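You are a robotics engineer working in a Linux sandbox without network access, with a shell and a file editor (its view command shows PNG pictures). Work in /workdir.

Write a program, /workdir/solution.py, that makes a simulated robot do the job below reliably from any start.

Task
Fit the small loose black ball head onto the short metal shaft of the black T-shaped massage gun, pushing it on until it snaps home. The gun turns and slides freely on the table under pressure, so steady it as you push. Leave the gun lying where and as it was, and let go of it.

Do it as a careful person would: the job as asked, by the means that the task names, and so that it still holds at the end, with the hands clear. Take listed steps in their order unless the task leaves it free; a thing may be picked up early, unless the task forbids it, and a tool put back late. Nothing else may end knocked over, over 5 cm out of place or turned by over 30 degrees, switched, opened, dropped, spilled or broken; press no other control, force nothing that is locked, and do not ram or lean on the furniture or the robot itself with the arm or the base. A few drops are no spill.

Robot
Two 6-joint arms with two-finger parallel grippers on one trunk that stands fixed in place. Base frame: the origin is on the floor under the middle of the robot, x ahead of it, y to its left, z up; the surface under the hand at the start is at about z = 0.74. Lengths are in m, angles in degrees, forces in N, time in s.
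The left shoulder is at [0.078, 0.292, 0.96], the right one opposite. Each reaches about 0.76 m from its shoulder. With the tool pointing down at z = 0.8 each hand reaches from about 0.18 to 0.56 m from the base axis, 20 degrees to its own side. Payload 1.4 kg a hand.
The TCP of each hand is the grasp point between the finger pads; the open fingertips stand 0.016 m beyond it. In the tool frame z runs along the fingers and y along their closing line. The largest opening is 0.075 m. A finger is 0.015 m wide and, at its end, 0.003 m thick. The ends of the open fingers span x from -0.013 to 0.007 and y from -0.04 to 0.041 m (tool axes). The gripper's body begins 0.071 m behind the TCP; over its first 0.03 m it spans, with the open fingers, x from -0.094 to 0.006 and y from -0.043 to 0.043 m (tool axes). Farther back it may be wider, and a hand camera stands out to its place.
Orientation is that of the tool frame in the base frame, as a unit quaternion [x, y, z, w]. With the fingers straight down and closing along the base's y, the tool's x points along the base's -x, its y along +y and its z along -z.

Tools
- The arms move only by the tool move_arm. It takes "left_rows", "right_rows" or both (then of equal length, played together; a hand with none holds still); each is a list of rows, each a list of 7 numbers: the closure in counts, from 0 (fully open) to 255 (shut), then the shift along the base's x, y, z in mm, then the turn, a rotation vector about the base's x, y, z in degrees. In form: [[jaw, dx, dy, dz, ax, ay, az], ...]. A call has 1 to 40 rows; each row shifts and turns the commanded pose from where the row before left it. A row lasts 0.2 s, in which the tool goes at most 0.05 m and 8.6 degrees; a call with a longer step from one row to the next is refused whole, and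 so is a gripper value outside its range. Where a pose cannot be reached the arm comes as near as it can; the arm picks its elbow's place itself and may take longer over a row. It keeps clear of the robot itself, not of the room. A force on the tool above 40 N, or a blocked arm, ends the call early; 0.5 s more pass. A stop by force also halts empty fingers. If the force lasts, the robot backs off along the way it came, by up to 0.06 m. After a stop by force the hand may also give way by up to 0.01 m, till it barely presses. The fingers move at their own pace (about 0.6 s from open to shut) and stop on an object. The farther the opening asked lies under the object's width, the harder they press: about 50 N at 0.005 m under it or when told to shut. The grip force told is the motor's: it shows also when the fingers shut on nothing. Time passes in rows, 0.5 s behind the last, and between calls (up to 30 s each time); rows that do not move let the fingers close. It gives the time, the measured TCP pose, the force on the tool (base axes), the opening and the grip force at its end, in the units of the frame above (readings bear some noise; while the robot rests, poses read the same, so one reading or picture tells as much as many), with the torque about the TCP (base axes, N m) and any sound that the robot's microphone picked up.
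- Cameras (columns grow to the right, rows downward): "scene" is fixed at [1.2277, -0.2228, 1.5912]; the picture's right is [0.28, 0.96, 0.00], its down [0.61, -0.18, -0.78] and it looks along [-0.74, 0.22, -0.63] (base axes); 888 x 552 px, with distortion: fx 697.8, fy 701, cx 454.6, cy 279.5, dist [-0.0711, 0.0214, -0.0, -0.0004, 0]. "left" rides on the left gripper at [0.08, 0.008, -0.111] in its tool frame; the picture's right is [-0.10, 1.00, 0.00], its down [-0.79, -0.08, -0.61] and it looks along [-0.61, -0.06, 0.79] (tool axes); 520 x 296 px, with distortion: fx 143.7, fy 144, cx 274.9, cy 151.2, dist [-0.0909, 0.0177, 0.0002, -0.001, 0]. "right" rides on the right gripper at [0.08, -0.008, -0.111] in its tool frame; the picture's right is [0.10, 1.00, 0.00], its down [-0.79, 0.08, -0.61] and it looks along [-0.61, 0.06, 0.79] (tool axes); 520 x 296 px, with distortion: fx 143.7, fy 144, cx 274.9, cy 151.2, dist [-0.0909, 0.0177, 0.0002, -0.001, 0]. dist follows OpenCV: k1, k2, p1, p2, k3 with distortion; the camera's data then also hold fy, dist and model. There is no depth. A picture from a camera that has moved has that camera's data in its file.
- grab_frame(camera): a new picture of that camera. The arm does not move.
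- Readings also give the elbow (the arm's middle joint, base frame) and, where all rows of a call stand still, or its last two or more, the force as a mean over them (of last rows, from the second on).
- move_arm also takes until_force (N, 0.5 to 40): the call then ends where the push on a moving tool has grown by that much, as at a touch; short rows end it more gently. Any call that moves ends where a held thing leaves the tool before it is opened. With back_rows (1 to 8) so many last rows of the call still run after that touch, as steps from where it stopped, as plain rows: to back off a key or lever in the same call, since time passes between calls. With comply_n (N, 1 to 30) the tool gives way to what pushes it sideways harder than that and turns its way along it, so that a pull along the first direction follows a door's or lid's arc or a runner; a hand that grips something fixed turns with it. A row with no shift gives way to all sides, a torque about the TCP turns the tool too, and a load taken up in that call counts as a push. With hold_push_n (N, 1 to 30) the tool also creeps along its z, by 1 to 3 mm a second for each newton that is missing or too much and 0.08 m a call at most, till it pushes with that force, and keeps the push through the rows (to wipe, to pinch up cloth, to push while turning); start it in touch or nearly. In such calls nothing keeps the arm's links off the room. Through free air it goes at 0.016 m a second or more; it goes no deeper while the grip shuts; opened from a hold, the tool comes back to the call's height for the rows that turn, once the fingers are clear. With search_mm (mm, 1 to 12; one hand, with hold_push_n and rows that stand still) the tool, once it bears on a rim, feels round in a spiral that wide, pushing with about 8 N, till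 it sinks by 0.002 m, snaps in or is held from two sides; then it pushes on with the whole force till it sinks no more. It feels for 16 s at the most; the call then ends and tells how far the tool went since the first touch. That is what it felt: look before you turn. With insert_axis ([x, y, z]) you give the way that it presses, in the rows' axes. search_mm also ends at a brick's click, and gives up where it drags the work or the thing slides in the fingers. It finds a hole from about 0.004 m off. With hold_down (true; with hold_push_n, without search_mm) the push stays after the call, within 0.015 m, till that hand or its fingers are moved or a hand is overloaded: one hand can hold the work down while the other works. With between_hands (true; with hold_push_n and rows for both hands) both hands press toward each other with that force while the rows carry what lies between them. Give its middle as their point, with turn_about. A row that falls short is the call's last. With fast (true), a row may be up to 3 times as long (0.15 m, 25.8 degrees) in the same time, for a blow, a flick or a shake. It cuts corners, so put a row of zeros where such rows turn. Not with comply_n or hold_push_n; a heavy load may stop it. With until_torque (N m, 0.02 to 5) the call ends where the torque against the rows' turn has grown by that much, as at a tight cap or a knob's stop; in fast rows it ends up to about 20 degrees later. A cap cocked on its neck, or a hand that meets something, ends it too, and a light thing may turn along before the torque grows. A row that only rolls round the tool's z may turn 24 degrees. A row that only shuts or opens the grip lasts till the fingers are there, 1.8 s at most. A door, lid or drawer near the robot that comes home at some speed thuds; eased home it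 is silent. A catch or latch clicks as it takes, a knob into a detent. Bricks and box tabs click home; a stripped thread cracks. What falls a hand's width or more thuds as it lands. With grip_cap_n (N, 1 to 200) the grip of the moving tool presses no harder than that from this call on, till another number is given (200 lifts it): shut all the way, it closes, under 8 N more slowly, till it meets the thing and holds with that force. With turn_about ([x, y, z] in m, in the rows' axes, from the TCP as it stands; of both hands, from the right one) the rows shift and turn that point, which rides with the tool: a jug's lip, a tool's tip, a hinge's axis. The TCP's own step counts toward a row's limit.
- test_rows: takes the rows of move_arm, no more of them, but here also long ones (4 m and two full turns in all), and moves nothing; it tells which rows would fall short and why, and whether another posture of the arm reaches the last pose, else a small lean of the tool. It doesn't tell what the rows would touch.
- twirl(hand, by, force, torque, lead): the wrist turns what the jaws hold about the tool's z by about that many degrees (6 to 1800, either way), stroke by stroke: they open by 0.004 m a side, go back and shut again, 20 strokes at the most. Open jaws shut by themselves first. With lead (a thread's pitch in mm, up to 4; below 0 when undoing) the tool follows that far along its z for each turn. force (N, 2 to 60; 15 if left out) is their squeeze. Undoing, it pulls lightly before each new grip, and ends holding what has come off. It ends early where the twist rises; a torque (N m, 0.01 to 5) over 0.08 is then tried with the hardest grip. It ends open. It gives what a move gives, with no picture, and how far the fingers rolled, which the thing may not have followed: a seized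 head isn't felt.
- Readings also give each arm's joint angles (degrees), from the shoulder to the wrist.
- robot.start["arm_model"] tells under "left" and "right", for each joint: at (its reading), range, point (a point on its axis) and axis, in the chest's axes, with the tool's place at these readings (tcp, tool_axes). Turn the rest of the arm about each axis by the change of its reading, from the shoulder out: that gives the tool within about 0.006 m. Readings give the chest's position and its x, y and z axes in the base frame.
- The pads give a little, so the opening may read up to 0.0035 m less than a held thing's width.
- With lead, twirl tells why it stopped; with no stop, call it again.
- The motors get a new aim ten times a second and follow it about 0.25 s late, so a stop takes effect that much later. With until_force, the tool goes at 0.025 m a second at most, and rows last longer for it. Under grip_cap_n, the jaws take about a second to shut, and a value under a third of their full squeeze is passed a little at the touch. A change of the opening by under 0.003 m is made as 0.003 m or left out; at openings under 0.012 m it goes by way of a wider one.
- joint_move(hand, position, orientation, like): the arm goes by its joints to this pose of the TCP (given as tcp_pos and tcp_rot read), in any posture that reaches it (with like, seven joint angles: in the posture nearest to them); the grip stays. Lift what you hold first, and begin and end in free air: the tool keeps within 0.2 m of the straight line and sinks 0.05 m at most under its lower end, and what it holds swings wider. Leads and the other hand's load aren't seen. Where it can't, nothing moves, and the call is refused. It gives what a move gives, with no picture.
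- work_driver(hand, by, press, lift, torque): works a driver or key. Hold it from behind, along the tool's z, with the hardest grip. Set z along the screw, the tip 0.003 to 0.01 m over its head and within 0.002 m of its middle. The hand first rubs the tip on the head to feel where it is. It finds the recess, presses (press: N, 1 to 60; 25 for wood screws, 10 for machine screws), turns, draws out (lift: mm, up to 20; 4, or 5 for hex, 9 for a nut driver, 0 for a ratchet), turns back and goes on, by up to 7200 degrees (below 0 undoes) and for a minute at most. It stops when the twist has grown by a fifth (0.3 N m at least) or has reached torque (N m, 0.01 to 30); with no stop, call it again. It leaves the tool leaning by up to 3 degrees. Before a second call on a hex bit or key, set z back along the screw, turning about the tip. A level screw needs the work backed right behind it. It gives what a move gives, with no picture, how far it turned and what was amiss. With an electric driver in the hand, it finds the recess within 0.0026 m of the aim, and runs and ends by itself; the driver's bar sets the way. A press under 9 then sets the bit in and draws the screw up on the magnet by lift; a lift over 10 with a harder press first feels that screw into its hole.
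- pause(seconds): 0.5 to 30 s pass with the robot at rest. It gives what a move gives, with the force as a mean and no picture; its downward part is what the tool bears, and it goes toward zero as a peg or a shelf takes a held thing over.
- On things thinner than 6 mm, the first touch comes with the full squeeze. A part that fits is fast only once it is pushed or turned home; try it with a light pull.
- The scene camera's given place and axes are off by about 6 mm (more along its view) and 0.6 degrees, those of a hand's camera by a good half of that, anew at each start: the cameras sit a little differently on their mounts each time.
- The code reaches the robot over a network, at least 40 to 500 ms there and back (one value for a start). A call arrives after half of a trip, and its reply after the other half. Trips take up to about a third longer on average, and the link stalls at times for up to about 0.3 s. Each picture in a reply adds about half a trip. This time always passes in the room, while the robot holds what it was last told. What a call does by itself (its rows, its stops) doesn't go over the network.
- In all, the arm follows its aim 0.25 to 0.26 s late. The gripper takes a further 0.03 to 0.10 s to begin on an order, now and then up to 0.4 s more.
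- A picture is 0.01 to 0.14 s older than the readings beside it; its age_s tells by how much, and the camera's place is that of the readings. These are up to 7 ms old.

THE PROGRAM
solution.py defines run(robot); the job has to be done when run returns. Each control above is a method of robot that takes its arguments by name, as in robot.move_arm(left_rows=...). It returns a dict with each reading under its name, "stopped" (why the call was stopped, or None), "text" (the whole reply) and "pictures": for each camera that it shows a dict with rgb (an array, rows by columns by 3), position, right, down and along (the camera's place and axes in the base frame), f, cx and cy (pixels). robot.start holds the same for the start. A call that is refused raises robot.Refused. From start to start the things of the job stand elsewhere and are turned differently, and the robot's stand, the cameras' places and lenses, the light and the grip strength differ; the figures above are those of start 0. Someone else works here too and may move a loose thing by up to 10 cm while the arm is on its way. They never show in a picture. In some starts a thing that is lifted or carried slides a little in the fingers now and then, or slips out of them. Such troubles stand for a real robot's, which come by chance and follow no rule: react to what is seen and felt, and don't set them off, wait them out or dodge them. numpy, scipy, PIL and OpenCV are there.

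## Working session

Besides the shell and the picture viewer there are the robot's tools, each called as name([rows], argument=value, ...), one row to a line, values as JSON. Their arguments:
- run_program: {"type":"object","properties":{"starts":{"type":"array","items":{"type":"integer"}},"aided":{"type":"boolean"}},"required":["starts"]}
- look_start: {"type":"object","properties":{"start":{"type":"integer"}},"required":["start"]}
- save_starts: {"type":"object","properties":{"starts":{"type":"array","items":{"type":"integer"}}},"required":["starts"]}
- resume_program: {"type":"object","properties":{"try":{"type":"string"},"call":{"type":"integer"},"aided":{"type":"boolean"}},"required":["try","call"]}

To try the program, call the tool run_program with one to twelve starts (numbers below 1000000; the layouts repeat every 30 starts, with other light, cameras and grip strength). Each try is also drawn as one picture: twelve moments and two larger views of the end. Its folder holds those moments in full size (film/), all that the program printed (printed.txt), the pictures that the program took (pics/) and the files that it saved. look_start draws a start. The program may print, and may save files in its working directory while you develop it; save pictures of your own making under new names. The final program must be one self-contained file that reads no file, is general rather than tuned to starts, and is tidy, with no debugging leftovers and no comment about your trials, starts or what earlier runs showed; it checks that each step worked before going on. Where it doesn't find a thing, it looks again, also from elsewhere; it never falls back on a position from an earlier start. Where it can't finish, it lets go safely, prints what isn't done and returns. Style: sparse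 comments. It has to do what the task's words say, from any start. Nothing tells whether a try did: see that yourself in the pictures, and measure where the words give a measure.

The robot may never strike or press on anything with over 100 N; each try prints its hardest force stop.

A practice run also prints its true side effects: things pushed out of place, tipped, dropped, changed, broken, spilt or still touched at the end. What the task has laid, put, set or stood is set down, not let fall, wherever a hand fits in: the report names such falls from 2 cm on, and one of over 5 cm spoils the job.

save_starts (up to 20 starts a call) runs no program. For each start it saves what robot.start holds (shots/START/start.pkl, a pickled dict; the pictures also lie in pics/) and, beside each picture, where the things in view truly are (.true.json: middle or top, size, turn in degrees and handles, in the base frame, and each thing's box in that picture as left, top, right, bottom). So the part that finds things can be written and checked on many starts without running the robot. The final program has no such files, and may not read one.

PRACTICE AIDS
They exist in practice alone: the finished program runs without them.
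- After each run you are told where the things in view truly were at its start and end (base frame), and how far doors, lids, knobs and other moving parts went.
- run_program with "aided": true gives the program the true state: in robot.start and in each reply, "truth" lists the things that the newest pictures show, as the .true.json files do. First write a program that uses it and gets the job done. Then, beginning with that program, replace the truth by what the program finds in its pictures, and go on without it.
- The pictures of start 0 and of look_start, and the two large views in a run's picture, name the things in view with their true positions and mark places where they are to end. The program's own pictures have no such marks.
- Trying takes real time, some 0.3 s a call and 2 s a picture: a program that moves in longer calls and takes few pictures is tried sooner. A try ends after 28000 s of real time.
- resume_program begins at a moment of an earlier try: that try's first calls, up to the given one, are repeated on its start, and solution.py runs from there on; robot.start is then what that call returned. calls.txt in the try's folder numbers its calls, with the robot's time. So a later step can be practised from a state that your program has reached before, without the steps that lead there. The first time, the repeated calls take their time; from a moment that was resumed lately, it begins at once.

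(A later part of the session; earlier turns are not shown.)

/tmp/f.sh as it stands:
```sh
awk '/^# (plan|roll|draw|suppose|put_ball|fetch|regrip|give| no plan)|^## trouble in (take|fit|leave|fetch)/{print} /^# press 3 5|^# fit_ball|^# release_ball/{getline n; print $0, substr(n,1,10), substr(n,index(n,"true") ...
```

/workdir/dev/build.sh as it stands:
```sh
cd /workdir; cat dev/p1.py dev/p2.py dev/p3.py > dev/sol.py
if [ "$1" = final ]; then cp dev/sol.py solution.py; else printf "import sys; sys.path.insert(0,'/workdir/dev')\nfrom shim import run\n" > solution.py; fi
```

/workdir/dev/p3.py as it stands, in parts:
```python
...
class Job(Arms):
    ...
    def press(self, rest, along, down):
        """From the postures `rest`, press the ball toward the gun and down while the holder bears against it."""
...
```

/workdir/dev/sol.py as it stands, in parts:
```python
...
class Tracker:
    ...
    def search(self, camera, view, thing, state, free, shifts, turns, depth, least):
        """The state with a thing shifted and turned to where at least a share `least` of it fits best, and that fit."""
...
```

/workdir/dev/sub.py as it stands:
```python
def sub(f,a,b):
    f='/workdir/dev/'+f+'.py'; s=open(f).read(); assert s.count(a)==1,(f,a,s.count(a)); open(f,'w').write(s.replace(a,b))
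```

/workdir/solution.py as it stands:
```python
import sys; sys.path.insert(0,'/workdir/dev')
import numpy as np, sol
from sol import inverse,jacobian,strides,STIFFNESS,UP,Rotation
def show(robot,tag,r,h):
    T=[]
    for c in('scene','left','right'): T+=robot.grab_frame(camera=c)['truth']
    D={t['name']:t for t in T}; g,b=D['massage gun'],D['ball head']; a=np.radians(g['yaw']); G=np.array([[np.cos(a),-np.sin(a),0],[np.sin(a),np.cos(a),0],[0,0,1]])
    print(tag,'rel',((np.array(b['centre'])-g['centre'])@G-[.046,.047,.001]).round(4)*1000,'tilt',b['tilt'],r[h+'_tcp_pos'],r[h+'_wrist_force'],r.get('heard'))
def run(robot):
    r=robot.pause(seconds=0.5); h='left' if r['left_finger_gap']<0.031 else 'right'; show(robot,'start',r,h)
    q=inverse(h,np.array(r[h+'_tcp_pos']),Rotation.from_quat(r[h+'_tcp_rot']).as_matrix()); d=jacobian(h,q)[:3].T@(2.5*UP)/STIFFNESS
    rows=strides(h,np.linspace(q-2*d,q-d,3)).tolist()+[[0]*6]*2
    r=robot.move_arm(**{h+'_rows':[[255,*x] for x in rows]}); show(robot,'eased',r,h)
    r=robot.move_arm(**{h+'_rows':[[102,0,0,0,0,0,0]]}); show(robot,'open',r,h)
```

resume_program(try="079_start308", call=78, aided=true)

```text
start 308: the program ran to its end; ended at 112 s after 12 calls; force stops 0; side effects: massage gun was pushed out of place; massage gun is still touched; picture: runs/086_start308/film.png
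truly, at the start (base frame, m): massage gun middle [0.57, 0.1, 0.76], turned -109.0 degrees; ball head middle [0.42, -0.06, 0.755], turned -90.0 degrees; mate cup middle [0.608, -0.217, 0.788], turned -90.0 degrees; flask cup middle [0.608, -0.315, 0.972], turned -70.0 degrees; vacuum flask middle [0.608, -0.315, 0.857], turned -70.0 degrees; phone middle [0.697, -0.07, 0.79], turned -130.0 degrees; pen middle [0.6, -0.41, 0.745], turned -30.0 degrees
truly, at the end (base frame, m): massage gun middle [0.424, 0.045, 0.76], turned -89.0 degrees; ball head middle [0.473, -0.029, 0.762], turned -89.0 degrees; phone middle [0.697, -0.07, 0.79], turned -130.0 degrees; mate cup middle [0.608, -0.217, 0.788], turned -90.0 degrees; loose steel tube middle [0.779, 0.054, 0.745], turned -90.0 degrees; vacuum flask middle [0.608, -0.315, 0.857], turned -70.0 degrees; loose steel tube middle [0.791, 0.028, 0.745], turned -92.0 degrees; green carton middle [0.783, -0.138, 0.767], turned -129.0 degrees; carton lid middle [0.783, -0.138, 0.795], turned to -0.0 degrees (shut 0.0, open 170.0); flat side panel middle [0.665, 0.269, 0.74], its own corners [[0.558, 0.327, 0.74], [0.557, 0.215, 0.74], [0.771, 0.211, 0.74], [0.773, 0.323, 0.74]], 100% lying open; loose steel tube middle [0.825, 0.008, 0.745], turned -92.0 degrees; loose steel tube middle [0.82, 0.04, 0.745], turned -92.0 degrees; flask cup middle [0.608, -0.315, 0.972], turned -70.0 degrees; flat side panel middle [0.726, 0.261, 0.741], its own corners [[0.622, 0.323, 0.741], [0.615, 0.212, 0.741], [0.83, 0.199, 0.74], [0.837, 0.31, 0.74]], 100% lying open; black case middle [0.745, -0.316, 0.767], turned -130.0 degrees; pen middle [0.6, -0.41, 0.745], turned -30.0 degrees
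truly, parts that move: carton lid turns from 0 (shut) to 170 (open) degrees: -0 at the start, -0 to -0 on the way, -0 at the end
start rel [28.8  0.7  2. ] tilt 7 [0.472, -0.0276, 0.7797] [-2.6, -0.5, 5.1] None
eased rel [28.8  0.7  3. ] tilt 7 [0.472, -0.027, 0.7814] [-6.3, -2.2, 2.9] None
open rel [28.8  0.7  1. ] tilt 1 [0.4732, -0.0282, 0.7794] [-6.4, -1.1, 3.2] None
```

resume_program(try="078_start198", call=104, aided=true)

```text
start 198: the program ran to its end; ended at 138 s after 12 calls; force stops 0; side effects: massage gun is still touched; picture: runs/087_start198/film.png
truly, at the start (base frame, m): massage gun middle [0.547, 0.091, 0.76], turned 128.0 degrees; ball head middle [0.47, -0.06, 0.755], turned -90.0 degrees
truly, at the end (base frame, m): massage gun middle [0.545, 0.091, 0.76], turned 132.0 degrees; ball head middle [0.46, 0.116, 0.762], turned 163.0 degrees; phone middle [0.747, -0.07, 0.79], turned -130.0 degrees; flat side panel middle [0.715, 0.269, 0.74], its own corners [[0.609, 0.327, 0.74], [0.607, 0.215, 0.74], [0.822, 0.211, 0.74], [0.824, 0.323, 0.74]], 100% lying open; loose steel tube middle [0.829, 0.053, 0.745], turned -90.0 degrees; flat side panel middle [0.776, 0.261, 0.741], its own corners [[0.672, 0.323, 0.741], [0.665, 0.212, 0.741], [0.88, 0.198, 0.74], [0.887, 0.31, 0.74]], 100% lying open; loose steel tube middle [0.841, 0.028, 0.745], turned -92.0 degrees; mate cup middle [0.658, -0.217, 0.788], turned -90.0 degrees; loose steel tube middle [0.87, 0.04, 0.745], turned -92.0 degrees; loose steel tube middle [0.875, 0.008, 0.745], turned -92.0 degrees; green carton middle [0.833, -0.138, 0.767], turned -130.0 degrees; carton lid middle [0.833, -0.138, 0.795], turned to -0.0 degrees (shut 0.0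, open 170.0); vacuum flask middle [0.658, -0.315, 0.857], turned -70.0 degrees
truly, parts that move: carton lid turns from 0 (shut) to 170 (open) degrees: -0 at the start, -0 to -0 on the way, -0 at the end
start rel [28.8 -1.3  2. ] tilt 6 [0.4609, 0.1187, 0.764] [-1.4, -0.9, 6.1] None
eased rel [28.8 -1.3  2. ] tilt 6 [0.4609, 0.1174, 0.7647] [0.4, -0.6, 4.0] None
open rel [29.5 -0.6  1. ] tilt 1 [0.4582, 0.1212, 0.7584] [-1.4, 0.5, 0.6] None
```

resume_program(try="079_start302", call=79, aided=true)

```text
start 302: the program ran to its end; ended at 114 s after 12 calls; force stops 0; side effects: massage gun is still touched; picture: runs/088_start302/film.png
truly, at the start (base frame, m): massage gun middle [0.345, 0.221, 0.76], turned 11.0 degrees; ball head middle [0.37, -0.01, 0.755], turned -90.0 degrees; inner tier steel tube middle [0.567, 0.602, 0.951], turned -164.0 degrees; panel sleeve middle [0.566, 0.606, 0.951], turned -164.0 degrees; flat side panel middle [0.615, 0.319, 0.74], its own corners [[0.509, 0.377, 0.74], [0.507, 0.265, 0.74], [0.722, 0.261, 0.74], [0.724, 0.373, 0.74]], 100% lying open; inner tier side panel middle [0.566, 0.606, 0.85], its own corners [[0.55, 0.66, 0.758], [0.582, 0.552, 0.758], [0.582, 0.552, 0.942], [0.55, 0.66, 0.942]], 5% lying open; mate cup middle [0.558, -0.167, 0.788], turned -90.0 degrees; flat side panel middle [0.676, 0.311, 0.741], its own corners [[0.572, 0.373, 0.741], [0.565, 0.262, 0.741], [0.78, 0.248, 0.74], [0.787, 0.36, 0.74]], 100% lying open; panel sleeve middle [0.566, 0.606, 0.748], turned -164.0 degrees; flask cup middle [0.558, -0.265, 0.972], turned -70.0 degrees; vacuum flask middle [0.558, -0.265, 0.857], turned -70.0 degrees; phone middle [0.647, -0.02, 0.79], turned -130.0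 degrees; middle tier steel tube middle [0.519, 0.767, 0.951], turned -164.0 degrees; panel sleeve middle [0.518, 0.771, 0.951], turned -164.0 degrees; middle tier side panel middle [0.518, 0.771, 0.85], its own corners [[0.502, 0.825, 0.758], [0.534, 0.717, 0.758], [0.534, 0.717, 0.942], [0.502, 0.825, 0.942]], 6% lying open
truly, at the end (base frame, m): massage gun middle [0.343, 0.224, 0.76], turned 9.0 degrees; ball head middle [0.41, 0.282, 0.762], turned -53.0 degrees; flat side panel middle [0.615, 0.319, 0.74], its own corners [[0.509, 0.377, 0.74], [0.507, 0.265, 0.74], [0.722, 0.261, 0.74], [0.724, 0.373, 0.74]], 100% lying open; flat side panel middle [0.676, 0.311, 0.741], its own corners [[0.572, 0.373, 0.741], [0.565, 0.262, 0.741], [0.78, 0.248, 0.74], [0.787, 0.36, 0.74]], 100% lying open; inner tier steel tube middle [0.567, 0.602, 0.748], turned -164.0 degrees; panel sleeve middle [0.566, 0.606, 0.748], turned -164.0 degrees; inner tier side panel middle [0.566, 0.606, 0.85], its own corners [[0.55, 0.66, 0.758], [0.582, 0.552, 0.758], [0.582, 0.552, 0.942], [0.55, 0.66, 0.942]], 5% lying open; phone middle [0.647, -0.02, 0.79], turned -130.0 degrees; mate cup middle [0.558, -0.167, 0.788], turned -90.0 degrees
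start rel [28.1 -1.   1. ] tilt 2 [0.4064, 0.2791, 0.7684] [3.4, 1.0, 4.4] None
eased rel [28.1 -1.   1. ] tilt 2 [0.4065, 0.2791, 0.7687] [2.7, 1.2, 2.9] None
open rel [29.2 -0.2  1. ] tilt 1 [0.3923, 0.279, 0.7668] [0.3, 0.5, 1.7] None
```

```bash
cd /workdir/dev; cat > /tmp/e.py <<'EOF'
from sub import sub
sub('p3','''        if stayed:
            self.press(rest, 0, 0)
''','''        if stayed:
            self.press(rest, 0, 0 if self.snapped else KEEP_DOWN)
''')
sub('p3','''ASIDES = (0,''','''KEEP_DOWN = 2.5  # without this load, a ball that is only caught may come off
ASIDES = (0,''')
EOF
PYTHONPATH=. python /tmp/e.py; cd ..; bash dev/build.sh; cat > /tmp/tl.py <<'EOF'
import glob,re,collections
for f in sorted(glob.glob('/workdir/runs/0[3-9]*/log.txt')):
    seq=[]
    for l in open(f):
        m=re.search(r'^L .*true\[\s*(\S+)\s+(\S+)\s+(\S+)\s*\] tilt(\d+)',l)
        if m and float(m.group(3))<=-5.5 and int(m.group(4))>4:
            t=int(m.group(4))
            if seq and seq[-1][0]==t: seq[-1][1]+=1
            else: seq.append([t,1])
    s=[t for t,n in seq if n>=4]
    if s: print(f.split('/')[-2],s)
EOF
python /tmp/tl.py
```

```text
031_start18 [47]
034_start8 [41, 47]
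035_start8 [6]
036_start32 [30]
044_start52 [109, 132, 133, 133, 133]
046_start59 [56, 54]
047_start100 [27]
047_start101 [25]
047_start103 [27]
048_start100 [35]
048_start103 [27]
048_start59 [32, 25]
049_start103 [41]
052_start118 [26, 27, 46]
053_start118 [40, 37, 34]
053_start121 [25, 29, 25]
053_start124 [41, 47]
064_start135 [21, 55, 49, 55]
064_start136 [27]
064_start137 [27]
064_start163 [27]
065_start135 [25]
065_start138 [22]
065_start160 [27]
065_start163 [25]
079_start308 [22, 22, 45, 22]
```

run_program(starts=[312,313,314,315,316,317,318,319,320,321,322,323], aided=true)

```text
start 312: the program ran to its end; ended at 146 s after 103 calls; force stops 0; side effects: none; picture: runs/089_start312/film.png
truly, at the start (base frame, m): massage gun middle [0.391, 0.183, 0.76], turned 178.0 degrees; ball head middle [0.42, -0.06, 0.755], turned -90.0 degrees; mate cup middle [0.608, -0.217, 0.788], turned -90.0 degrees; flask cup middle [0.608, -0.315, 0.972], turned -70.0 degrees; vacuum flask middle [0.608, -0.315, 0.857], turned -70.0 degrees; phone middle [0.697, -0.07, 0.79], turned -130.0 degrees; flat side panel middle [0.665, 0.269, 0.74], its own corners [[0.558, 0.327, 0.74], [0.557, 0.215, 0.74], [0.771, 0.211, 0.74], [0.773, 0.323, 0.74]], 100% lying open; inner tier steel tube middle [0.617, 0.552, 0.951], turned -164.0 degrees; panel sleeve middle [0.616, 0.556, 0.951], turned -164.0 degrees; inner tier side panel middle [0.616, 0.556, 0.85], its own corners [[0.6, 0.61, 0.758], [0.632, 0.502, 0.758], [0.632, 0.502, 0.942], [0.6, 0.61, 0.942]], 5% lying open
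truly, at the end (base frame, m): massage gun middle [0.391, 0.181, 0.76], turned 177.0 degrees; ball head middle [0.314, 0.139, 0.761], turned -69.0 degrees; flat side panel middle [0.665, 0.269, 0.74], its own corners [[0.558, 0.327, 0.74], [0.557, 0.215, 0.74], [0.771, 0.211, 0.74], [0.773, 0.323, 0.74]], 100% lying open; flat side panel middle [0.726, 0.261, 0.741], its own corners [[0.622, 0.323, 0.741], [0.615, 0.212, 0.741], [0.83, 0.199, 0.74], [0.837, 0.31, 0.74]], 100% lying open; phone middle [0.697, -0.07, 0.79], turned -130.0 degrees; inner tier side panel middle [0.616, 0.556, 0.85], its own corners [[0.6, 0.61, 0.758], [0.632, 0.502, 0.758], [0.632, 0.502, 0.942], [0.6, 0.61, 0.942]], 5% lying open; loose steel tube middle [0.779, 0.054, 0.745], turned -90.0 degrees
truly, parts that move: carton lid turns from 0 (shut) to 170 (open) degrees: -0 at the start, -0 to -0 on the way, -0 at the end

start 313: the program ran to its end; ended at 108 s after 85 calls; force stops 0; side effects: none; picture: runs/089_start313/film.png
truly, at the start (base frame, m): massage gun middle [0.343, 0.124, 0.76], turned -116.0 degrees; ball head middle [0.37, -0.11, 0.755], turned -90.0 degrees; mate cup middle [0.558, -0.267, 0.788], turned -90.0 degrees; flask cup middle [0.558, -0.365, 0.972], turned -70.0 degrees; phone middle [0.647, -0.12, 0.79], turned -130.0 degrees; panel sleeve middle [0.566, 0.506, 0.951], turned -164.0 degrees; vacuum flask middle [0.558, -0.365, 0.857], turned -70.0 degrees; flat side panel middle [0.615, 0.219, 0.74], its own corners [[0.509, 0.277, 0.74], [0.507, 0.165, 0.74], [0.722, 0.161, 0.74], [0.724, 0.273, 0.74]], 100% lying open
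truly, at the end (base frame, m): massage gun middle [0.345, 0.126, 0.76], turned -116.0 degrees; ball head middle [0.354, 0.038, 0.761], turned -116.0 degrees; flat side panel middle [0.615, 0.219, 0.74], its own corners [[0.509, 0.277, 0.74], [0.507, 0.165, 0.74], [0.722, 0.161, 0.74], [0.724, 0.273, 0.74]], 100% lying open; phone middle [0.647, -0.12, 0.79], turned -130.0 degrees; mate cup middle [0.558, -0.267, 0.788], turned -90.0 degrees; flat side panel middle [0.676, 0.211, 0.741], its own corners [[0.572, 0.273, 0.741], [0.565, 0.162, 0.741], [0.78, 0.148, 0.74], [0.787, 0.26, 0.74]], 100% lying open; loose steel tube middle [0.729, 0.003, 0.745], turned -90.0 degrees; loose steel tube middle [0.741, -0.022, 0.745], turned -92.0 degrees; vacuum flask middle [0.558, -0.365, 0.857], turned -70.0 degrees; carton lid middle [0.733, -0.188, 0.795], turned to -0.0 degrees (shut 0.0, open 170.0); green carton middle [0.733, -0.188, 0.767], turned -130.0 degrees; loose steel tube middle [0.77, -0.01, 0.745], turned -92.0 degrees; loose steel tube middle [0.775, -0.042, 0.745], turned -92.0 degrees; flask cup middle [0.558, -0.365, 0.972], turned -70.0 degrees; black case middle [0.695, -0.366, 0.767], turned -130.0 degrees; instruction leaflet middle [0.796, -0.286, 0.794], its own corners [[0.831, -0.159, 0.804], [0.678, -0.344, 0.806], [0.763, -0.413, 0.8], [0.913, -0.228, 0.779]], 100% lying open
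truly, parts that move: carton lid turns from 0 (shut) to 170 (open) degrees: -0 at the start, -0 to -0 on the way, -0 at the end

start 314: the program ran to its end; ended at 79 s after 73 calls; force stops 0; side effects: none; picture: runs/089_start314/film.png
truly, at the start (base frame, m): massage gun middle [0.369, 0.115, 0.76], turned -62.0 degrees; ball head middle [0.42, -0.06, 0.755], turned -90.0 degrees; flat side panel middle [0.665, 0.269, 0.74], its own corners [[0.559, 0.327, 0.74], [0.557, 0.215, 0.74], [0.772, 0.211, 0.74], [0.774, 0.323, 0.74]], 100% lying open; inner tier steel tube middle [0.617, 0.552, 0.951], turned -164.0 degrees; panel sleeve middle [0.616, 0.556, 0.951], turned -164.0 degrees; inner tier side panel middle [0.616, 0.556, 0.85], its own corners [[0.6, 0.61, 0.758], [0.632, 0.502, 0.758], [0.632, 0.502, 0.942], [0.6, 0.61, 0.942]], 5% lying open; flat side panel middle [0.726, 0.261, 0.741], its own corners [[0.622, 0.323, 0.741], [0.615, 0.212, 0.741], [0.83, 0.198, 0.74], [0.837, 0.31, 0.74]], 100% lying open; panel sleeve middle [0.616, 0.556, 0.748], turned -164.0 degrees; mate cup middle [0.608, -0.217, 0.788], turned -90.0 degrees; flask cup middle [0.608, -0.315, 0.972], turned -70.0 degrees; vacuum flask middle [0.608, -0.315, 0.857], turned -70.0 degrees
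truly, at the end (base frame, m): massage gun middle [0.367, 0.116, 0.76], turned -64.0 degrees; ball head middle [0.442, 0.069, 0.761], turned -69.0 degrees; mate cup middle [0.608, -0.217, 0.788], turned -90.0 degrees; phone middle [0.697, -0.07, 0.79], turned -130.0 degrees; vacuum flask middle [0.608, -0.315, 0.857], turned -70.0 degrees; flat side panel middle [0.665, 0.269, 0.74], its own corners [[0.559, 0.327, 0.74], [0.557, 0.215, 0.74], [0.772, 0.211, 0.74], [0.774, 0.323, 0.74]], 100% lying open; flask cup middle [0.608, -0.315, 0.972], turned -70.0 degrees; carton lid middle [0.783, -0.138, 0.795], turned to -0.0 degrees (shut 0.0, open 170.0); loose steel tube middle [0.779, 0.053, 0.745], turned -90.0 degrees; green carton middle [0.783, -0.138, 0.767], turned -130.0 degrees; loose steel tube middle [0.791, 0.028, 0.745], turned -92.0 degrees; loose steel tube middle [0.825, 0.008, 0.745], turned -92.0 degrees; loose steel tube middle [0.82, 0.04, 0.745], turned -92.0 degrees; flat side panel middle [0.726, 0.261, 0.741], its own corners [[0.622, 0.323, 0.741], [0.615, 0.212, 0.741], [0.83, 0.198, 0.74], [0.837, 0.31, 0.74]], 100% lying open; black case middle [0.745, -0.316, 0.767], turned -130.0 degrees; instruction leaflet middle [0.846, -0.236, 0.794], its own corners [[0.881, -0.109, 0.804], [0.728, -0.294, 0.806], [0.813, -0.363, 0.8], [0.963, -0.178, 0.779]], 100% lying open
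truly, parts that move: carton lid turns from 0 (shut) to 170 (open) degrees: -0 at the start, -0 to -0 on the way, -0 at the end

start 315: the program ran to its end; ended at 173 s after 146 calls; force stops 0; side effects: none; picture: runs/089_start315/film.png
truly, at the start (base frame, m): massage gun middle [0.331, 0.058, 0.76], turned -55.0 degrees; ball head middle [0.37, -0.06, 0.755], turned -90.0 degrees; mate cup middle [0.558, -0.217, 0.788], turned -90.0 degrees; flask cup middle [0.558, -0.315, 0.972], turned -70.0 degrees; vacuum flask middle [0.558, -0.315, 0.857], turned -70.0 degrees; phone middle [0.647, -0.07, 0.79], turned -130.0 degrees; flat side panel middle [0.615, 0.269, 0.74], its own corners [[0.508, 0.327, 0.74], [0.507, 0.215, 0.74], [0.721, 0.211, 0.74], [0.723, 0.323, 0.74]], 100% lying open; flat side panel middle [0.676, 0.261, 0.741], its own corners [[0.572, 0.323, 0.741], [0.565, 0.212, 0.741], [0.78, 0.199, 0.74], [0.787, 0.31, 0.74]], 100% lying open; inner tier steel tube middle [0.567, 0.552, 0.951], turned -164.0 degrees; pen middle [0.55, -0.41, 0.745], turned -30.0 degrees; panel sleeve middle [0.566, 0.556, 0.951], turned -164.0 degrees; carton lid middle [0.733, -0.138, 0.795], turned to -0.0 degrees (shut 0.0, open 170.0); inner tier side panel middle [0.566, 0.556, 0.85], its own corners [[0.55, 0.61, 0.758], [0.582, 0.502, 0.758], [0.582, 0.502, 0.942], [0.55, 0.61, 0.942]], 5% lying open
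truly, at the end (base frame, m): massage gun middle [0.332, 0.059, 0.76], turned -55.0 degrees; ball head middle [0.413, 0.024, 0.761], turned -91.0 degrees; mate cup middle [0.558, -0.217, 0.788], turned -90.0 degrees; phone middle [0.647, -0.07, 0.79], turned -130.0 degrees; vacuum flask middle [0.558, -0.315, 0.857], turned -70.0 degrees; flask cup middle [0.558, -0.315, 0.972], turned -70.0 degrees; carton lid middle [0.733, -0.138, 0.795], turned to -0.0 degrees (shut 0.0, open 170.0); green carton middle [0.733, -0.138, 0.767], turned -129.0 degrees; loose steel tube middle [0.729, 0.054, 0.745], turned -90.0 degrees; loose steel tube middle [0.741, 0.028, 0.745], turned -92.0 degrees; pen middle [0.55, -0.41, 0.745], turned -30.0 degrees; black case middle [0.695, -0.316, 0.767], turned -130.0 degrees; loose steel tube middle [0.775, 0.008, 0.745], turned -92.0 degrees; flat side panel middle [0.615, 0.269, 0.74], its own corners [[0.508, 0.327, 0.74], [0.507, 0.215, 0.74], [0.721, 0.211, 0.74], [0.723, 0.323, 0.74]], 100% lying open; loose steel tube middle [0.77, 0.04, 0.745], turned -92.0 degrees; instruction leaflet middle [0.796, -0.236, 0.794], its own corners [[0.831, -0.109, 0.804], [0.678, -0.294, 0.806], [0.763, -0.363, 0.8], [0.913, -0.177, 0.779]], 100% lying open
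truly, parts that move: carton lid turns from 0 (shut) to 170 (open) degrees: -0 at the start, -0 to -0 on the way, -0 at the end

start 316: the program ran to its end; ended at 135 s after 131 calls; force stops 0; side effects: none; picture: runs/089_start316/film.png
truly, at the start (base frame, m): massage gun middle [0.4, 0.205, 0.76], turned 122.0 degrees; ball head middle [0.37, -0.06, 0.755], turned -90.0 degrees; mate cup middle [0.558, -0.217, 0.788], turned -90.0 degrees; flask cup middle [0.558, -0.315, 0.972], turned -70.0 degrees; vacuum flask middle [0.558, -0.315, 0.857], turned -70.0 degrees; phone middle [0.647, -0.07, 0.79], turned -130.0 degrees; panel sleeve middle [0.566, 0.556, 0.951], turned -164.0 degrees; flat side panel middle [0.615, 0.269, 0.74], its own corners [[0.508, 0.327, 0.74], [0.507, 0.215, 0.74], [0.721, 0.211, 0.74], [0.723, 0.323, 0.74]], 100% lying open; inner tier side panel middle [0.566, 0.556, 0.85], its own corners [[0.55, 0.61, 0.758], [0.582, 0.502, 0.758], [0.582, 0.502, 0.942], [0.55, 0.61, 0.942]], 5% lying open
truly, at the end (base frame, m): massage gun middle [0.401, 0.202, 0.76], turned 119.0 degrees; ball head middle [0.324, 0.244, 0.761], turned -42.0 degrees; flat side panel middle [0.615, 0.269, 0.74], its own corners [[0.508, 0.327, 0.74], [0.507, 0.215, 0.74], [0.721, 0.211, 0.74], [0.723, 0.323, 0.74]], 100% lying open; flat side panel middle [0.676, 0.261, 0.741], its own corners [[0.572, 0.323, 0.741], [0.565, 0.212, 0.741], [0.78, 0.199, 0.74], [0.787, 0.31, 0.74]], 100% lying open; inner tier side panel middle [0.566, 0.556, 0.85], its own corners [[0.55, 0.61, 0.758], [0.582, 0.502, 0.758], [0.582, 0.502, 0.942], [0.55, 0.61, 0.942]], 5% lying open; inner tier steel tube middle [0.567, 0.552, 0.748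], turned -164.0 degrees; panel sleeve middle [0.566, 0.556, 0.748], turned -164.0 degrees; panel sleeve middle [0.566, 0.556, 0.951], turned -164.0 degrees; mate cup middle [0.558, -0.217, 0.788], turned -90.0 degrees
truly, parts that move: carton lid turns from 0 (shut) to 170 (open) degrees: -0 at the start, -0 to -0 on the way, -0 at the end

start 317: the program ran to its end; ended at 99 s after 75 calls; force stops 0; side effects: none; picture: runs/089_start317/film.png
truly, at the start (base frame, m): massage gun middle [0.399, 0.15, 0.76], turned 2.0 degrees; ball head middle [0.47, -0.06, 0.755], turned -90.0 degrees; mate cup middle [0.658, -0.217, 0.788], turned -90.0 degrees; flask cup middle [0.658, -0.315, 0.972], turned -70.0 degrees; vacuum flask middle [0.658, -0.315, 0.857], turned -70.0 degrees; phone middle [0.747, -0.07, 0.79], turned -130.0 degrees; flat side panel middle [0.715, 0.269, 0.74], its own corners [[0.609, 0.327, 0.74], [0.607, 0.215, 0.74], [0.822, 0.211, 0.74], [0.824, 0.323, 0.74]], 100% lying open
truly, at the end (base frame, m): massage gun middle [0.4, 0.153, 0.76], turned 1.0 degrees; ball head middle [0.473, 0.202, 0.761], turned -29.0 degrees; mate cup middle [0.658, -0.217, 0.788], turned -90.0 degrees; phone middle [0.747, -0.07, 0.79], turned -130.0 degrees; vacuum flask middle [0.658, -0.315, 0.857], turned -70.0 degrees; flask cup middle [0.658, -0.315, 0.972], turned -70.0 degrees; pen middle [0.65, -0.41, 0.745], turned -30.0 degrees; carton lid middle [0.833, -0.138, 0.795], turned to -0.0 degrees (shut 0.0, open 170.0); green carton middle [0.833, -0.138, 0.767], turned -130.0 degrees; black case middle [0.795, -0.316, 0.767], turned -130.0 degrees; flat side panel middle [0.715, 0.269, 0.74], its own corners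 [[0.609, 0.327, 0.74], [0.607, 0.215, 0.74], [0.822, 0.211, 0.74], [0.824, 0.323, 0.74]], 100% lying open; loose steel tube middle [0.829, 0.053, 0.745], turned -90.0 degrees; loose steel tube middle [0.841, 0.028, 0.745], turned -92.0 degrees; loose steel tube middle [0.875, 0.008, 0.745], turned -92.0 degrees; loose steel tube middle [0.87, 0.04, 0.745], turned -92.0 degrees; instruction leaflet middle [0.896, -0.236, 0.794], its own corners [[0.931, -0.109, 0.804], [0.778, -0.294, 0.806], [0.863, -0.363, 0.8], [1.013, -0.178, 0.779]], 100% lying open
truly, parts that move: carton lid turns from 0 (shut) to 170 (open) degrees: -0 at the start, -0 to -0 on the way, -0 at the end

start 318: the program ran to its end; ended at 368 s after 270 calls; force stops 0; side effects: none; picture: runs/089_start318/film.png
truly, at the start (base frame, m): massage gun middle [0.547, 0.091, 0.76], turned 128.0 degrees; ball head middle [0.47, -0.06, 0.755], turned -90.0 degrees; panel sleeve middle [0.666, 0.556, 0.951], turned -164.0 degrees; inner tier steel tube middle [0.667, 0.552, 0.951], turned -164.0 degrees; panel sleeve middle [0.618, 0.721, 0.951], turned -164.0 degrees
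truly, at the end (base frame, m): massage gun middle [0.627, 0.085, 0.76], turned 131.0 degrees; ball head middle [0.543, 0.11, 0.761], turned 166.0 degrees; phone middle [0.747, -0.07, 0.79], turned -130.0 degrees; flat side panel middle [0.715, 0.269, 0.74], its own corners [[0.609, 0.327, 0.74], [0.607, 0.215, 0.74], [0.822, 0.211, 0.74], [0.824, 0.323, 0.74]], 100% lying open; flat side panel middle [0.776, 0.261, 0.741], its own corners [[0.672, 0.323, 0.741], [0.665, 0.212, 0.741], [0.88, 0.198, 0.74], [0.887, 0.31, 0.74]], 100% lying open; mate cup middle [0.658, -0.217, 0.788], turned -90.0 degrees; green carton middle [0.833, -0.138, 0.767], turned -130.0 degrees; carton lid middle [0.833, -0.138, 0.795], turned to -0.0 degrees (shut 0.0, open 170.0); vacuum flask middle [0.658, -0.315, 0.857], turned -70.0 degrees; flask cup middle [0.658, -0.315, 0.972], turned -70.0 degrees; pen middle [0.65, -0.41, 0.745], turned -30.0 degrees; instruction leaflet middle [0.896, -0.236, 0.794], its own corners [[0.931, -0.109, 0.804], [0.778, -0.294, 0.806], [0.863, -0.363, 0.8], [1.013, -0.178, 0.779]], 100% lying open; black case middle [0.795, -0.316, 0.767], turned -130.0 degrees
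truly, parts that move: carton lid turns from 0 (shut) to 170 (open) degrees: -0 at the start, -0 to -0 on the way, -0 at the end

start 319: the program ran to its end; ended at 107 s after 78 calls; force stops 0; side effects: none; picture: runs/089_start319/film.png
truly, at the start (base frame, m): massage gun middle [0.443, 0.149, 0.76], turned 139.0 degrees; ball head middle [0.47, -0.06, 0.755], turned -90.0 degrees; mate cup middle [0.658, -0.217, 0.788], turned -90.0 degrees; flask cup middle [0.658, -0.315, 0.972], turned -70.0 degrees; vacuum flask middle [0.658, -0.315, 0.857], turned -70.0 degrees; flat side panel middle [0.715, 0.269, 0.74], its own corners [[0.609, 0.327, 0.74], [0.607, 0.215, 0.74], [0.822, 0.211, 0.74], [0.824, 0.323, 0.74]], 100% lying open; phone middle [0.747, -0.07, 0.79], turned -130.0 degrees
truly, at the end (base frame, m): massage gun middle [0.443, 0.153, 0.76], turned 139.0 degrees; ball head middle [0.356, 0.167, 0.761], turned -102.0 degrees; flat side panel middle [0.715, 0.269, 0.74], its own corners [[0.609, 0.327, 0.74], [0.607, 0.215, 0.74], [0.822, 0.211, 0.74], [0.824, 0.323, 0.74]], 100% lying open; mate cup middle [0.658, -0.217, 0.788], turned -90.0 degrees; flat side panel middle [0.776, 0.261, 0.741], its own corners [[0.672, 0.323, 0.741], [0.665, 0.212, 0.741], [0.88, 0.198, 0.74], [0.887, 0.31, 0.74]], 100% lying open; phone middle [0.747, -0.07, 0.79], turned -130.0 degrees
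truly, parts that move: carton lid turns from 0 (shut) to 170 (open) degrees: -0 at the start, -0 to -0 on the way, -0 at the end

start 320: the program ran to its end; ended at 101 s after 76 calls; force stops 0; side effects: none; picture: runs/089_start320/film.png
truly, at the start (base frame, m): massage gun middle [0.404, 0.072, 0.76], turned 46.0 degrees; ball head middle [0.47, -0.11, 0.755], turned -90.0 degrees
truly, at the end (base frame, m): massage gun middle [0.406, 0.073, 0.76], turned 46.0 degrees; ball head middle [0.424, 0.159, 0.761], turned -28.0 degrees; flat side panel middle [0.715, 0.219, 0.74], its own corners [[0.609, 0.277, 0.74], [0.607, 0.165, 0.74], [0.822, 0.161, 0.74], [0.824, 0.273, 0.74]], 100% lying open; flat side panel middle [0.776, 0.211, 0.741], its own corners [[0.672, 0.273, 0.741], [0.665, 0.162, 0.741], [0.88, 0.148, 0.74], [0.887, 0.26, 0.74]], 100% lying open; inner tier side panel middle [0.666, 0.506, 0.85], its own corners [[0.65, 0.56, 0.758], [0.682, 0.452, 0.758], [0.682, 0.452, 0.942], [0.65, 0.56, 0.942]], 5% lying open; panel sleeve middle [0.666, 0.506, 0.748], turned -164.0 degrees; panel sleeve middle [0.666, 0.506, 0.951], turned -164.0 degrees; phone middle [0.747, -0.12, 0.79], turned -130.0 degrees; loose steel tube middle [0.829, 0.003, 0.745], turned -90.0 degrees
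truly, parts that move: carton lid turns from 0 (shut) to 170 (open) degrees: -0 at the start, -0 to -0 on the way, -0 at the end

start 321: the program ran to its end; ended at 117 s after 79 calls; force stops 0; side effects: none; picture: runs/089_start321/film.png
truly, at the start (base frame, m): massage gun middle [0.426, 0.162, 0.76], turned -83.0 degrees; ball head middle [0.42, -0.11, 0.755], turned -90.0 degrees; mate cup middle [0.608, -0.267, 0.788], turned -90.0 degrees; flask cup middle [0.608, -0.365, 0.972], turned -70.0 degrees; phone middle [0.697, -0.12, 0.79], turned -130.0 degrees; flat side panel middle [0.665, 0.219, 0.74], its own corners [[0.559, 0.277, 0.74], [0.557, 0.165, 0.74], [0.772, 0.161, 0.74], [0.774, 0.273, 0.74]], 100% lying open; vacuum flask middle [0.608, -0.365, 0.857], turned -70.0 degrees; inner tier steel tube middle [0.617, 0.502, 0.951], turned -164.0 degrees; panel sleeve middle [0.616, 0.506, 0.951], turned -164.0 degrees; inner tier side panel middle [0.616, 0.506, 0.85], its own corners [[0.6, 0.56, 0.758], [0.632, 0.452, 0.758], [0.632, 0.452, 0.942], [0.6, 0.56, 0.942]], 5% lying open
truly, at the end (base frame, m): massage gun middle [0.358, 0.153, 0.76], turned -84.0 degrees; ball head middle [0.412, 0.084, 0.761], turned -70.0 degrees; phone middle [0.697, -0.12, 0.79], turned -130.0 degrees; flat side panel middle [0.665, 0.219, 0.74], its own corners [[0.559, 0.277, 0.74], [0.557, 0.165, 0.74], [0.772, 0.161, 0.74], [0.774, 0.273, 0.74]], 100% lying open; mate cup middle [0.608, -0.267, 0.788], turned -90.0 degrees; loose steel tube middle [0.779, 0.003, 0.745], turned -90.0 degrees; loose steel tube middle [0.791, -0.022, 0.745], turned -92.0 degrees; flat side panel middle [0.726, 0.211, 0.741], its own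 corners [[0.622, 0.273, 0.741], [0.615, 0.162, 0.741], [0.83, 0.148, 0.74], [0.837, 0.26, 0.74]], 100% lying open; loose steel tube middle [0.82, -0.01, 0.745], turned -92.0 degrees; inner tier side panel middle [0.616, 0.506, 0.85], its own corners [[0.6, 0.56, 0.758], [0.632, 0.452, 0.758], [0.632, 0.452, 0.942], [0.6, 0.56, 0.942]], 5% lying open; carton lid middle [0.783, -0.188, 0.795], turned to -0.0 degrees (shut 0.0, open 170.0); loose steel tube middle [0.825, -0.042, 0.745], turned -92.0 degrees; green carton middle [0.783, -0.188, 0.767], turned -130.0 degrees; inner tier steel tube middle [0.617, 0.502, 0.951], turned -164.0 degrees; panel sleeve middle [0.616, 0.506, 0.951], turned -164.0 degrees; inner tier steel tube middle [0.617, 0.502, 0.748], turned -164.0 degrees
truly, parts that move: carton lid turns from 0 (shut) to 170 (open) degrees: -0 at the start, -0 to -0 on the way, -0 at the end

start 322: the program ran to its end; ended at 90 s after 78 calls; force stops 0; side effects: none; picture: runs/089_start322/film.png
truly, at the start (base frame, m): massage gun middle [0.448, 0.161, 0.76], turned -89.0 degrees; ball head middle [0.42, -0.06, 0.755], turned -90.0 degrees; mate cup middle [0.608, -0.217, 0.788], turned -90.0 degrees; flat side panel middle [0.665, 0.269, 0.74], its own corners [[0.559, 0.327, 0.74], [0.557, 0.215, 0.74], [0.772, 0.211, 0.74], [0.774, 0.323, 0.74]], 100% lying open; flask cup middle [0.608, -0.315, 0.972], turned -70.0 degrees; panel sleeve middle [0.616, 0.556, 0.951], turned -164.0 degrees; vacuum flask middle [0.608, -0.315, 0.857], turned -70.0 degrees; phone middle [0.697, -0.07, 0.79], turned -130.0 degrees
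truly, at the end (base frame, m): massage gun middle [0.446, 0.161, 0.76], turned -90.0 degrees; mate cup middle [0.608, -0.217, 0.788], turned -90.0 degrees; ball head middle [0.494, 0.087, 0.761], turned -102.0 degrees; phone middle [0.697, -0.07, 0.79], turned -130.0 degrees; vacuum flask middle [0.608, -0.315, 0.857], turned -70.0 degrees; flat side panel middle [0.665, 0.269, 0.74], its own corners [[0.559, 0.327, 0.74], [0.557, 0.215, 0.74], [0.772, 0.211, 0.74], [0.774, 0.323, 0.74]], 100% lying open; flask cup middle [0.608, -0.315, 0.972], turned -70.0 degrees; flat side panel middle [0.726, 0.261, 0.741], its own corners [[0.622, 0.323, 0.741], [0.615, 0.212, 0.741], [0.83, 0.198, 0.74], [0.837, 0.31, 0.74]], 100% lying open; carton lid middle [0.783, -0.138, 0.795], turned to -0.0 degrees (shut 0.0, open 170.0); green carton middle [0.783, -0.138, 0.767], turned -130.0 degrees; black case middle [0.745, -0.316, 0.767], turned -130.0 degrees; loose steel tube middle [0.791, 0.028, 0.745], turned -92.0 degrees; loose steel tube middle [0.779, 0.053, 0.745], turned -90.0 degrees; loose steel tube middle [0.825, 0.008, 0.745], turned -92.0 degrees; instruction leaflet middle [0.846, -0.236, 0.794], its own corners [[0.881, -0.109, 0.804], [0.728, -0.294, 0.806], [0.813, -0.363, 0.8], [0.963, -0.178, 0.779]], 100% lying open; loose steel tube middle [0.82, 0.04, 0.745], turned -92.0 degrees
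truly, parts that move: carton lid turns from 0 (shut) to 170 (open) degrees: -0 at the start, -0 to -0 on the way, -0 at the end

start 323: the program ran to its end; ended at 101 s after 77 calls; force stops 0; side effects: none; picture: runs/089_start323/film.png
truly, at the start (base frame, m): massage gun middle [0.342, 0.153, 0.76], turned 135.0 degrees; ball head middle [0.42, -0.06, 0.755], turned -90.0 degrees; flat side panel middle [0.665, 0.269, 0.74], its own corners [[0.559, 0.327, 0.74], [0.557, 0.215, 0.74], [0.772, 0.211, 0.74], [0.774, 0.323, 0.74]], 100% lying open; inner tier steel tube middle [0.617, 0.552, 0.951], turned -164.0 degrees; panel sleeve middle [0.616, 0.556, 0.951], turned -164.0 degrees; flat side panel middle [0.726, 0.261, 0.741], its own corners [[0.622, 0.323, 0.741], [0.615, 0.212, 0.741], [0.83, 0.198, 0.74], [0.837, 0.31, 0.74]], 100% lying open; inner tier side panel middle [0.616, 0.556, 0.85], its own corners [[0.6, 0.61, 0.758], [0.632, 0.502, 0.758], [0.632, 0.502, 0.942], [0.6, 0.61, 0.942]], 5% lying open; mate cup middle [0.608, -0.217, 0.788], turned -90.0 degrees; flask cup middle [0.608, -0.315, 0.972], turned -70.0 degrees; panel sleeve middle [0.616, 0.556, 0.748], turned -164.0 degrees
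truly, at the end (base frame, m): massage gun middle [0.344, 0.151, 0.76], turned 135.0 degrees; ball head middle [0.258, 0.171, 0.761], turned -41.0 degrees; flat side panel middle [0.665, 0.269, 0.74], its own corners [[0.559, 0.327, 0.74], [0.557, 0.215, 0.74], [0.772, 0.211, 0.74], [0.774, 0.323, 0.74]], 100% lying open; phone middle [0.697, -0.07, 0.79], turned -130.0 degrees; inner tier side panel middle [0.616, 0.556, 0.85], its own corners [[0.6, 0.61, 0.758], [0.632, 0.502, 0.758], [0.632, 0.502, 0.942], [0.6, 0.61, 0.942]], 5% lying open; mate cup middle [0.608, -0.217, 0.788], turned -90.0 degrees; flat side panel middle [0.726, 0.261, 0.741], its own corners [[0.622, 0.323, 0.741], [0.615, 0.212, 0.741], [0.83, 0.198, 0.74], [0.837, 0.31, 0.74]], 100% lying open; inner tier steel tube middle [0.617, 0.552, 0.748], turned -164.0 degrees; panel sleeve middle [0.616, 0.556, 0.748], turned -164.0 degrees; inner tier steel tube middle [0.617, 0.552, 0.951], turned -164.0 degrees; panel sleeve middle [0.616, 0.556, 0.951], turned -164.0 degrees
truly, parts that move: carton lid turns from 0 (shut) to 170 (open) degrees: -0 at the start, -0 to -0 on the way, -0 at the end
```

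```bash
cd /workdir; ls; ls dev; cat dev/build.sh; bash /tmp/f.sh 089_start318 | head -80
```

```text
dev
log.txt
pics
runs
shots
solution.py
start0
__pycache__
alt_p1.py
balls.png
base_p1.py
before_tidy.py
build.sh
clutter.pkl
crop.py
dbg.py
ev.py
evs.py
ex1.py
fing.py
fitgun.py
guns.png
jumps.py
kin.py
kin0.py
ks.sh
lg.sh
logs.py
ls.py
m0.png
m1.png
m2.png
m3.png
mkclutter.py
moved067.png
old054
old067
old_p1.py
old_p2.py
old_p3.py
overlay.py
p1.py
p2.py
p3.py
plan0.py
plot.py
pp.py
probe.py
probe2.py
replay.py
rp171.py
s153.png
s171.png
s171b.png
s171c.png
s171d.png
s171e.png
sheet.py
shim.py
sol.py
sub.py
sum.py
t1.py
t10.py
t11.py
t12.py
t13.py
t14.py
t15.py
t16.py
t17.py
t18.py
t19.py
t2.py
t20.py
t21.py
t22.py
t23.py
t24.py
t25.py
t26.py
t27.py
t28.py
t3.py
t4.py
t5.py
t6.py
t7.py
t8.py
t9.py
trk0.pkl
trk1.pkl
trk10.pkl
trk11.pkl
trk12.pkl
trk13.pkl
trk14.pkl
trk15.pkl
trk16.pkl
trk17.pkl
trk18.pkl
trk19.pkl
trk2.pkl
trk20.pkl
trk21.pkl
trk22.pkl
trk23.pkl
trk24.pkl
trk25.pkl
trk26.pkl
trk27.pkl
trk28.pkl
trk29.pkl
trk3.pkl
trk4.pkl
trk5.pkl
trk6.pkl
trk7.pkl
trk8.pkl
trk9.pkl
v.png
vis0.py
xb.py
xd.py
xp.py
xq.py
xs.py
xt.py
cd /workdir; cat dev/p1.py dev/p2.py dev/p3.py > dev/sol.py
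if [ "$1" = final ]; then cp dev/sol.py solution.py; else printf "import sys; sys.path.insert(0,'/workdir/dev')\nfrom shim import run\n" > solution.py; fi
# fetch_ball
# plan 2.89 carrier left hold [-60.8 -38.2] 95/40/6 pick 20/-30/0 slide[-121  -23   60] 1.7s
# plan 1.73 carrier left hold [-60.8 -38.2] 95/40/6 pick 20/-29/0  0.1s
#  no plan
#  no plan
# put_ball_back
# release_ball    68 110. true[ 14.  172.1  -6. ] t21 
# fetch_ball
# roll [-3.4 -1.5 -0.5] believed tilt 28 true 22
#  no plan
#  no plan
# draw_gun_near
# plan 3.31 carrier left hold [-60.8 -37.8] 96/45/6 pick 41/-2/0  1.5s
# plan 2.14 carrier left hold [-60.8 -37.8] 96/45/6 pick 20/-30/1  0.1s
# fit_ball   158 241. true[ 43.4 -11.3  50. ] t7 
# press 3 5   198 285. true[27.3 -0.1  2. ] t7 
# regrip_ball
  230 319.1  !!', {'stopped': 'stopped in row 6 (right hand): the arm was blocked; the commanded pose is now the measured one', 'hear
# release_ball   232 321. true[28.7 -0.7  0. ] t1 
```

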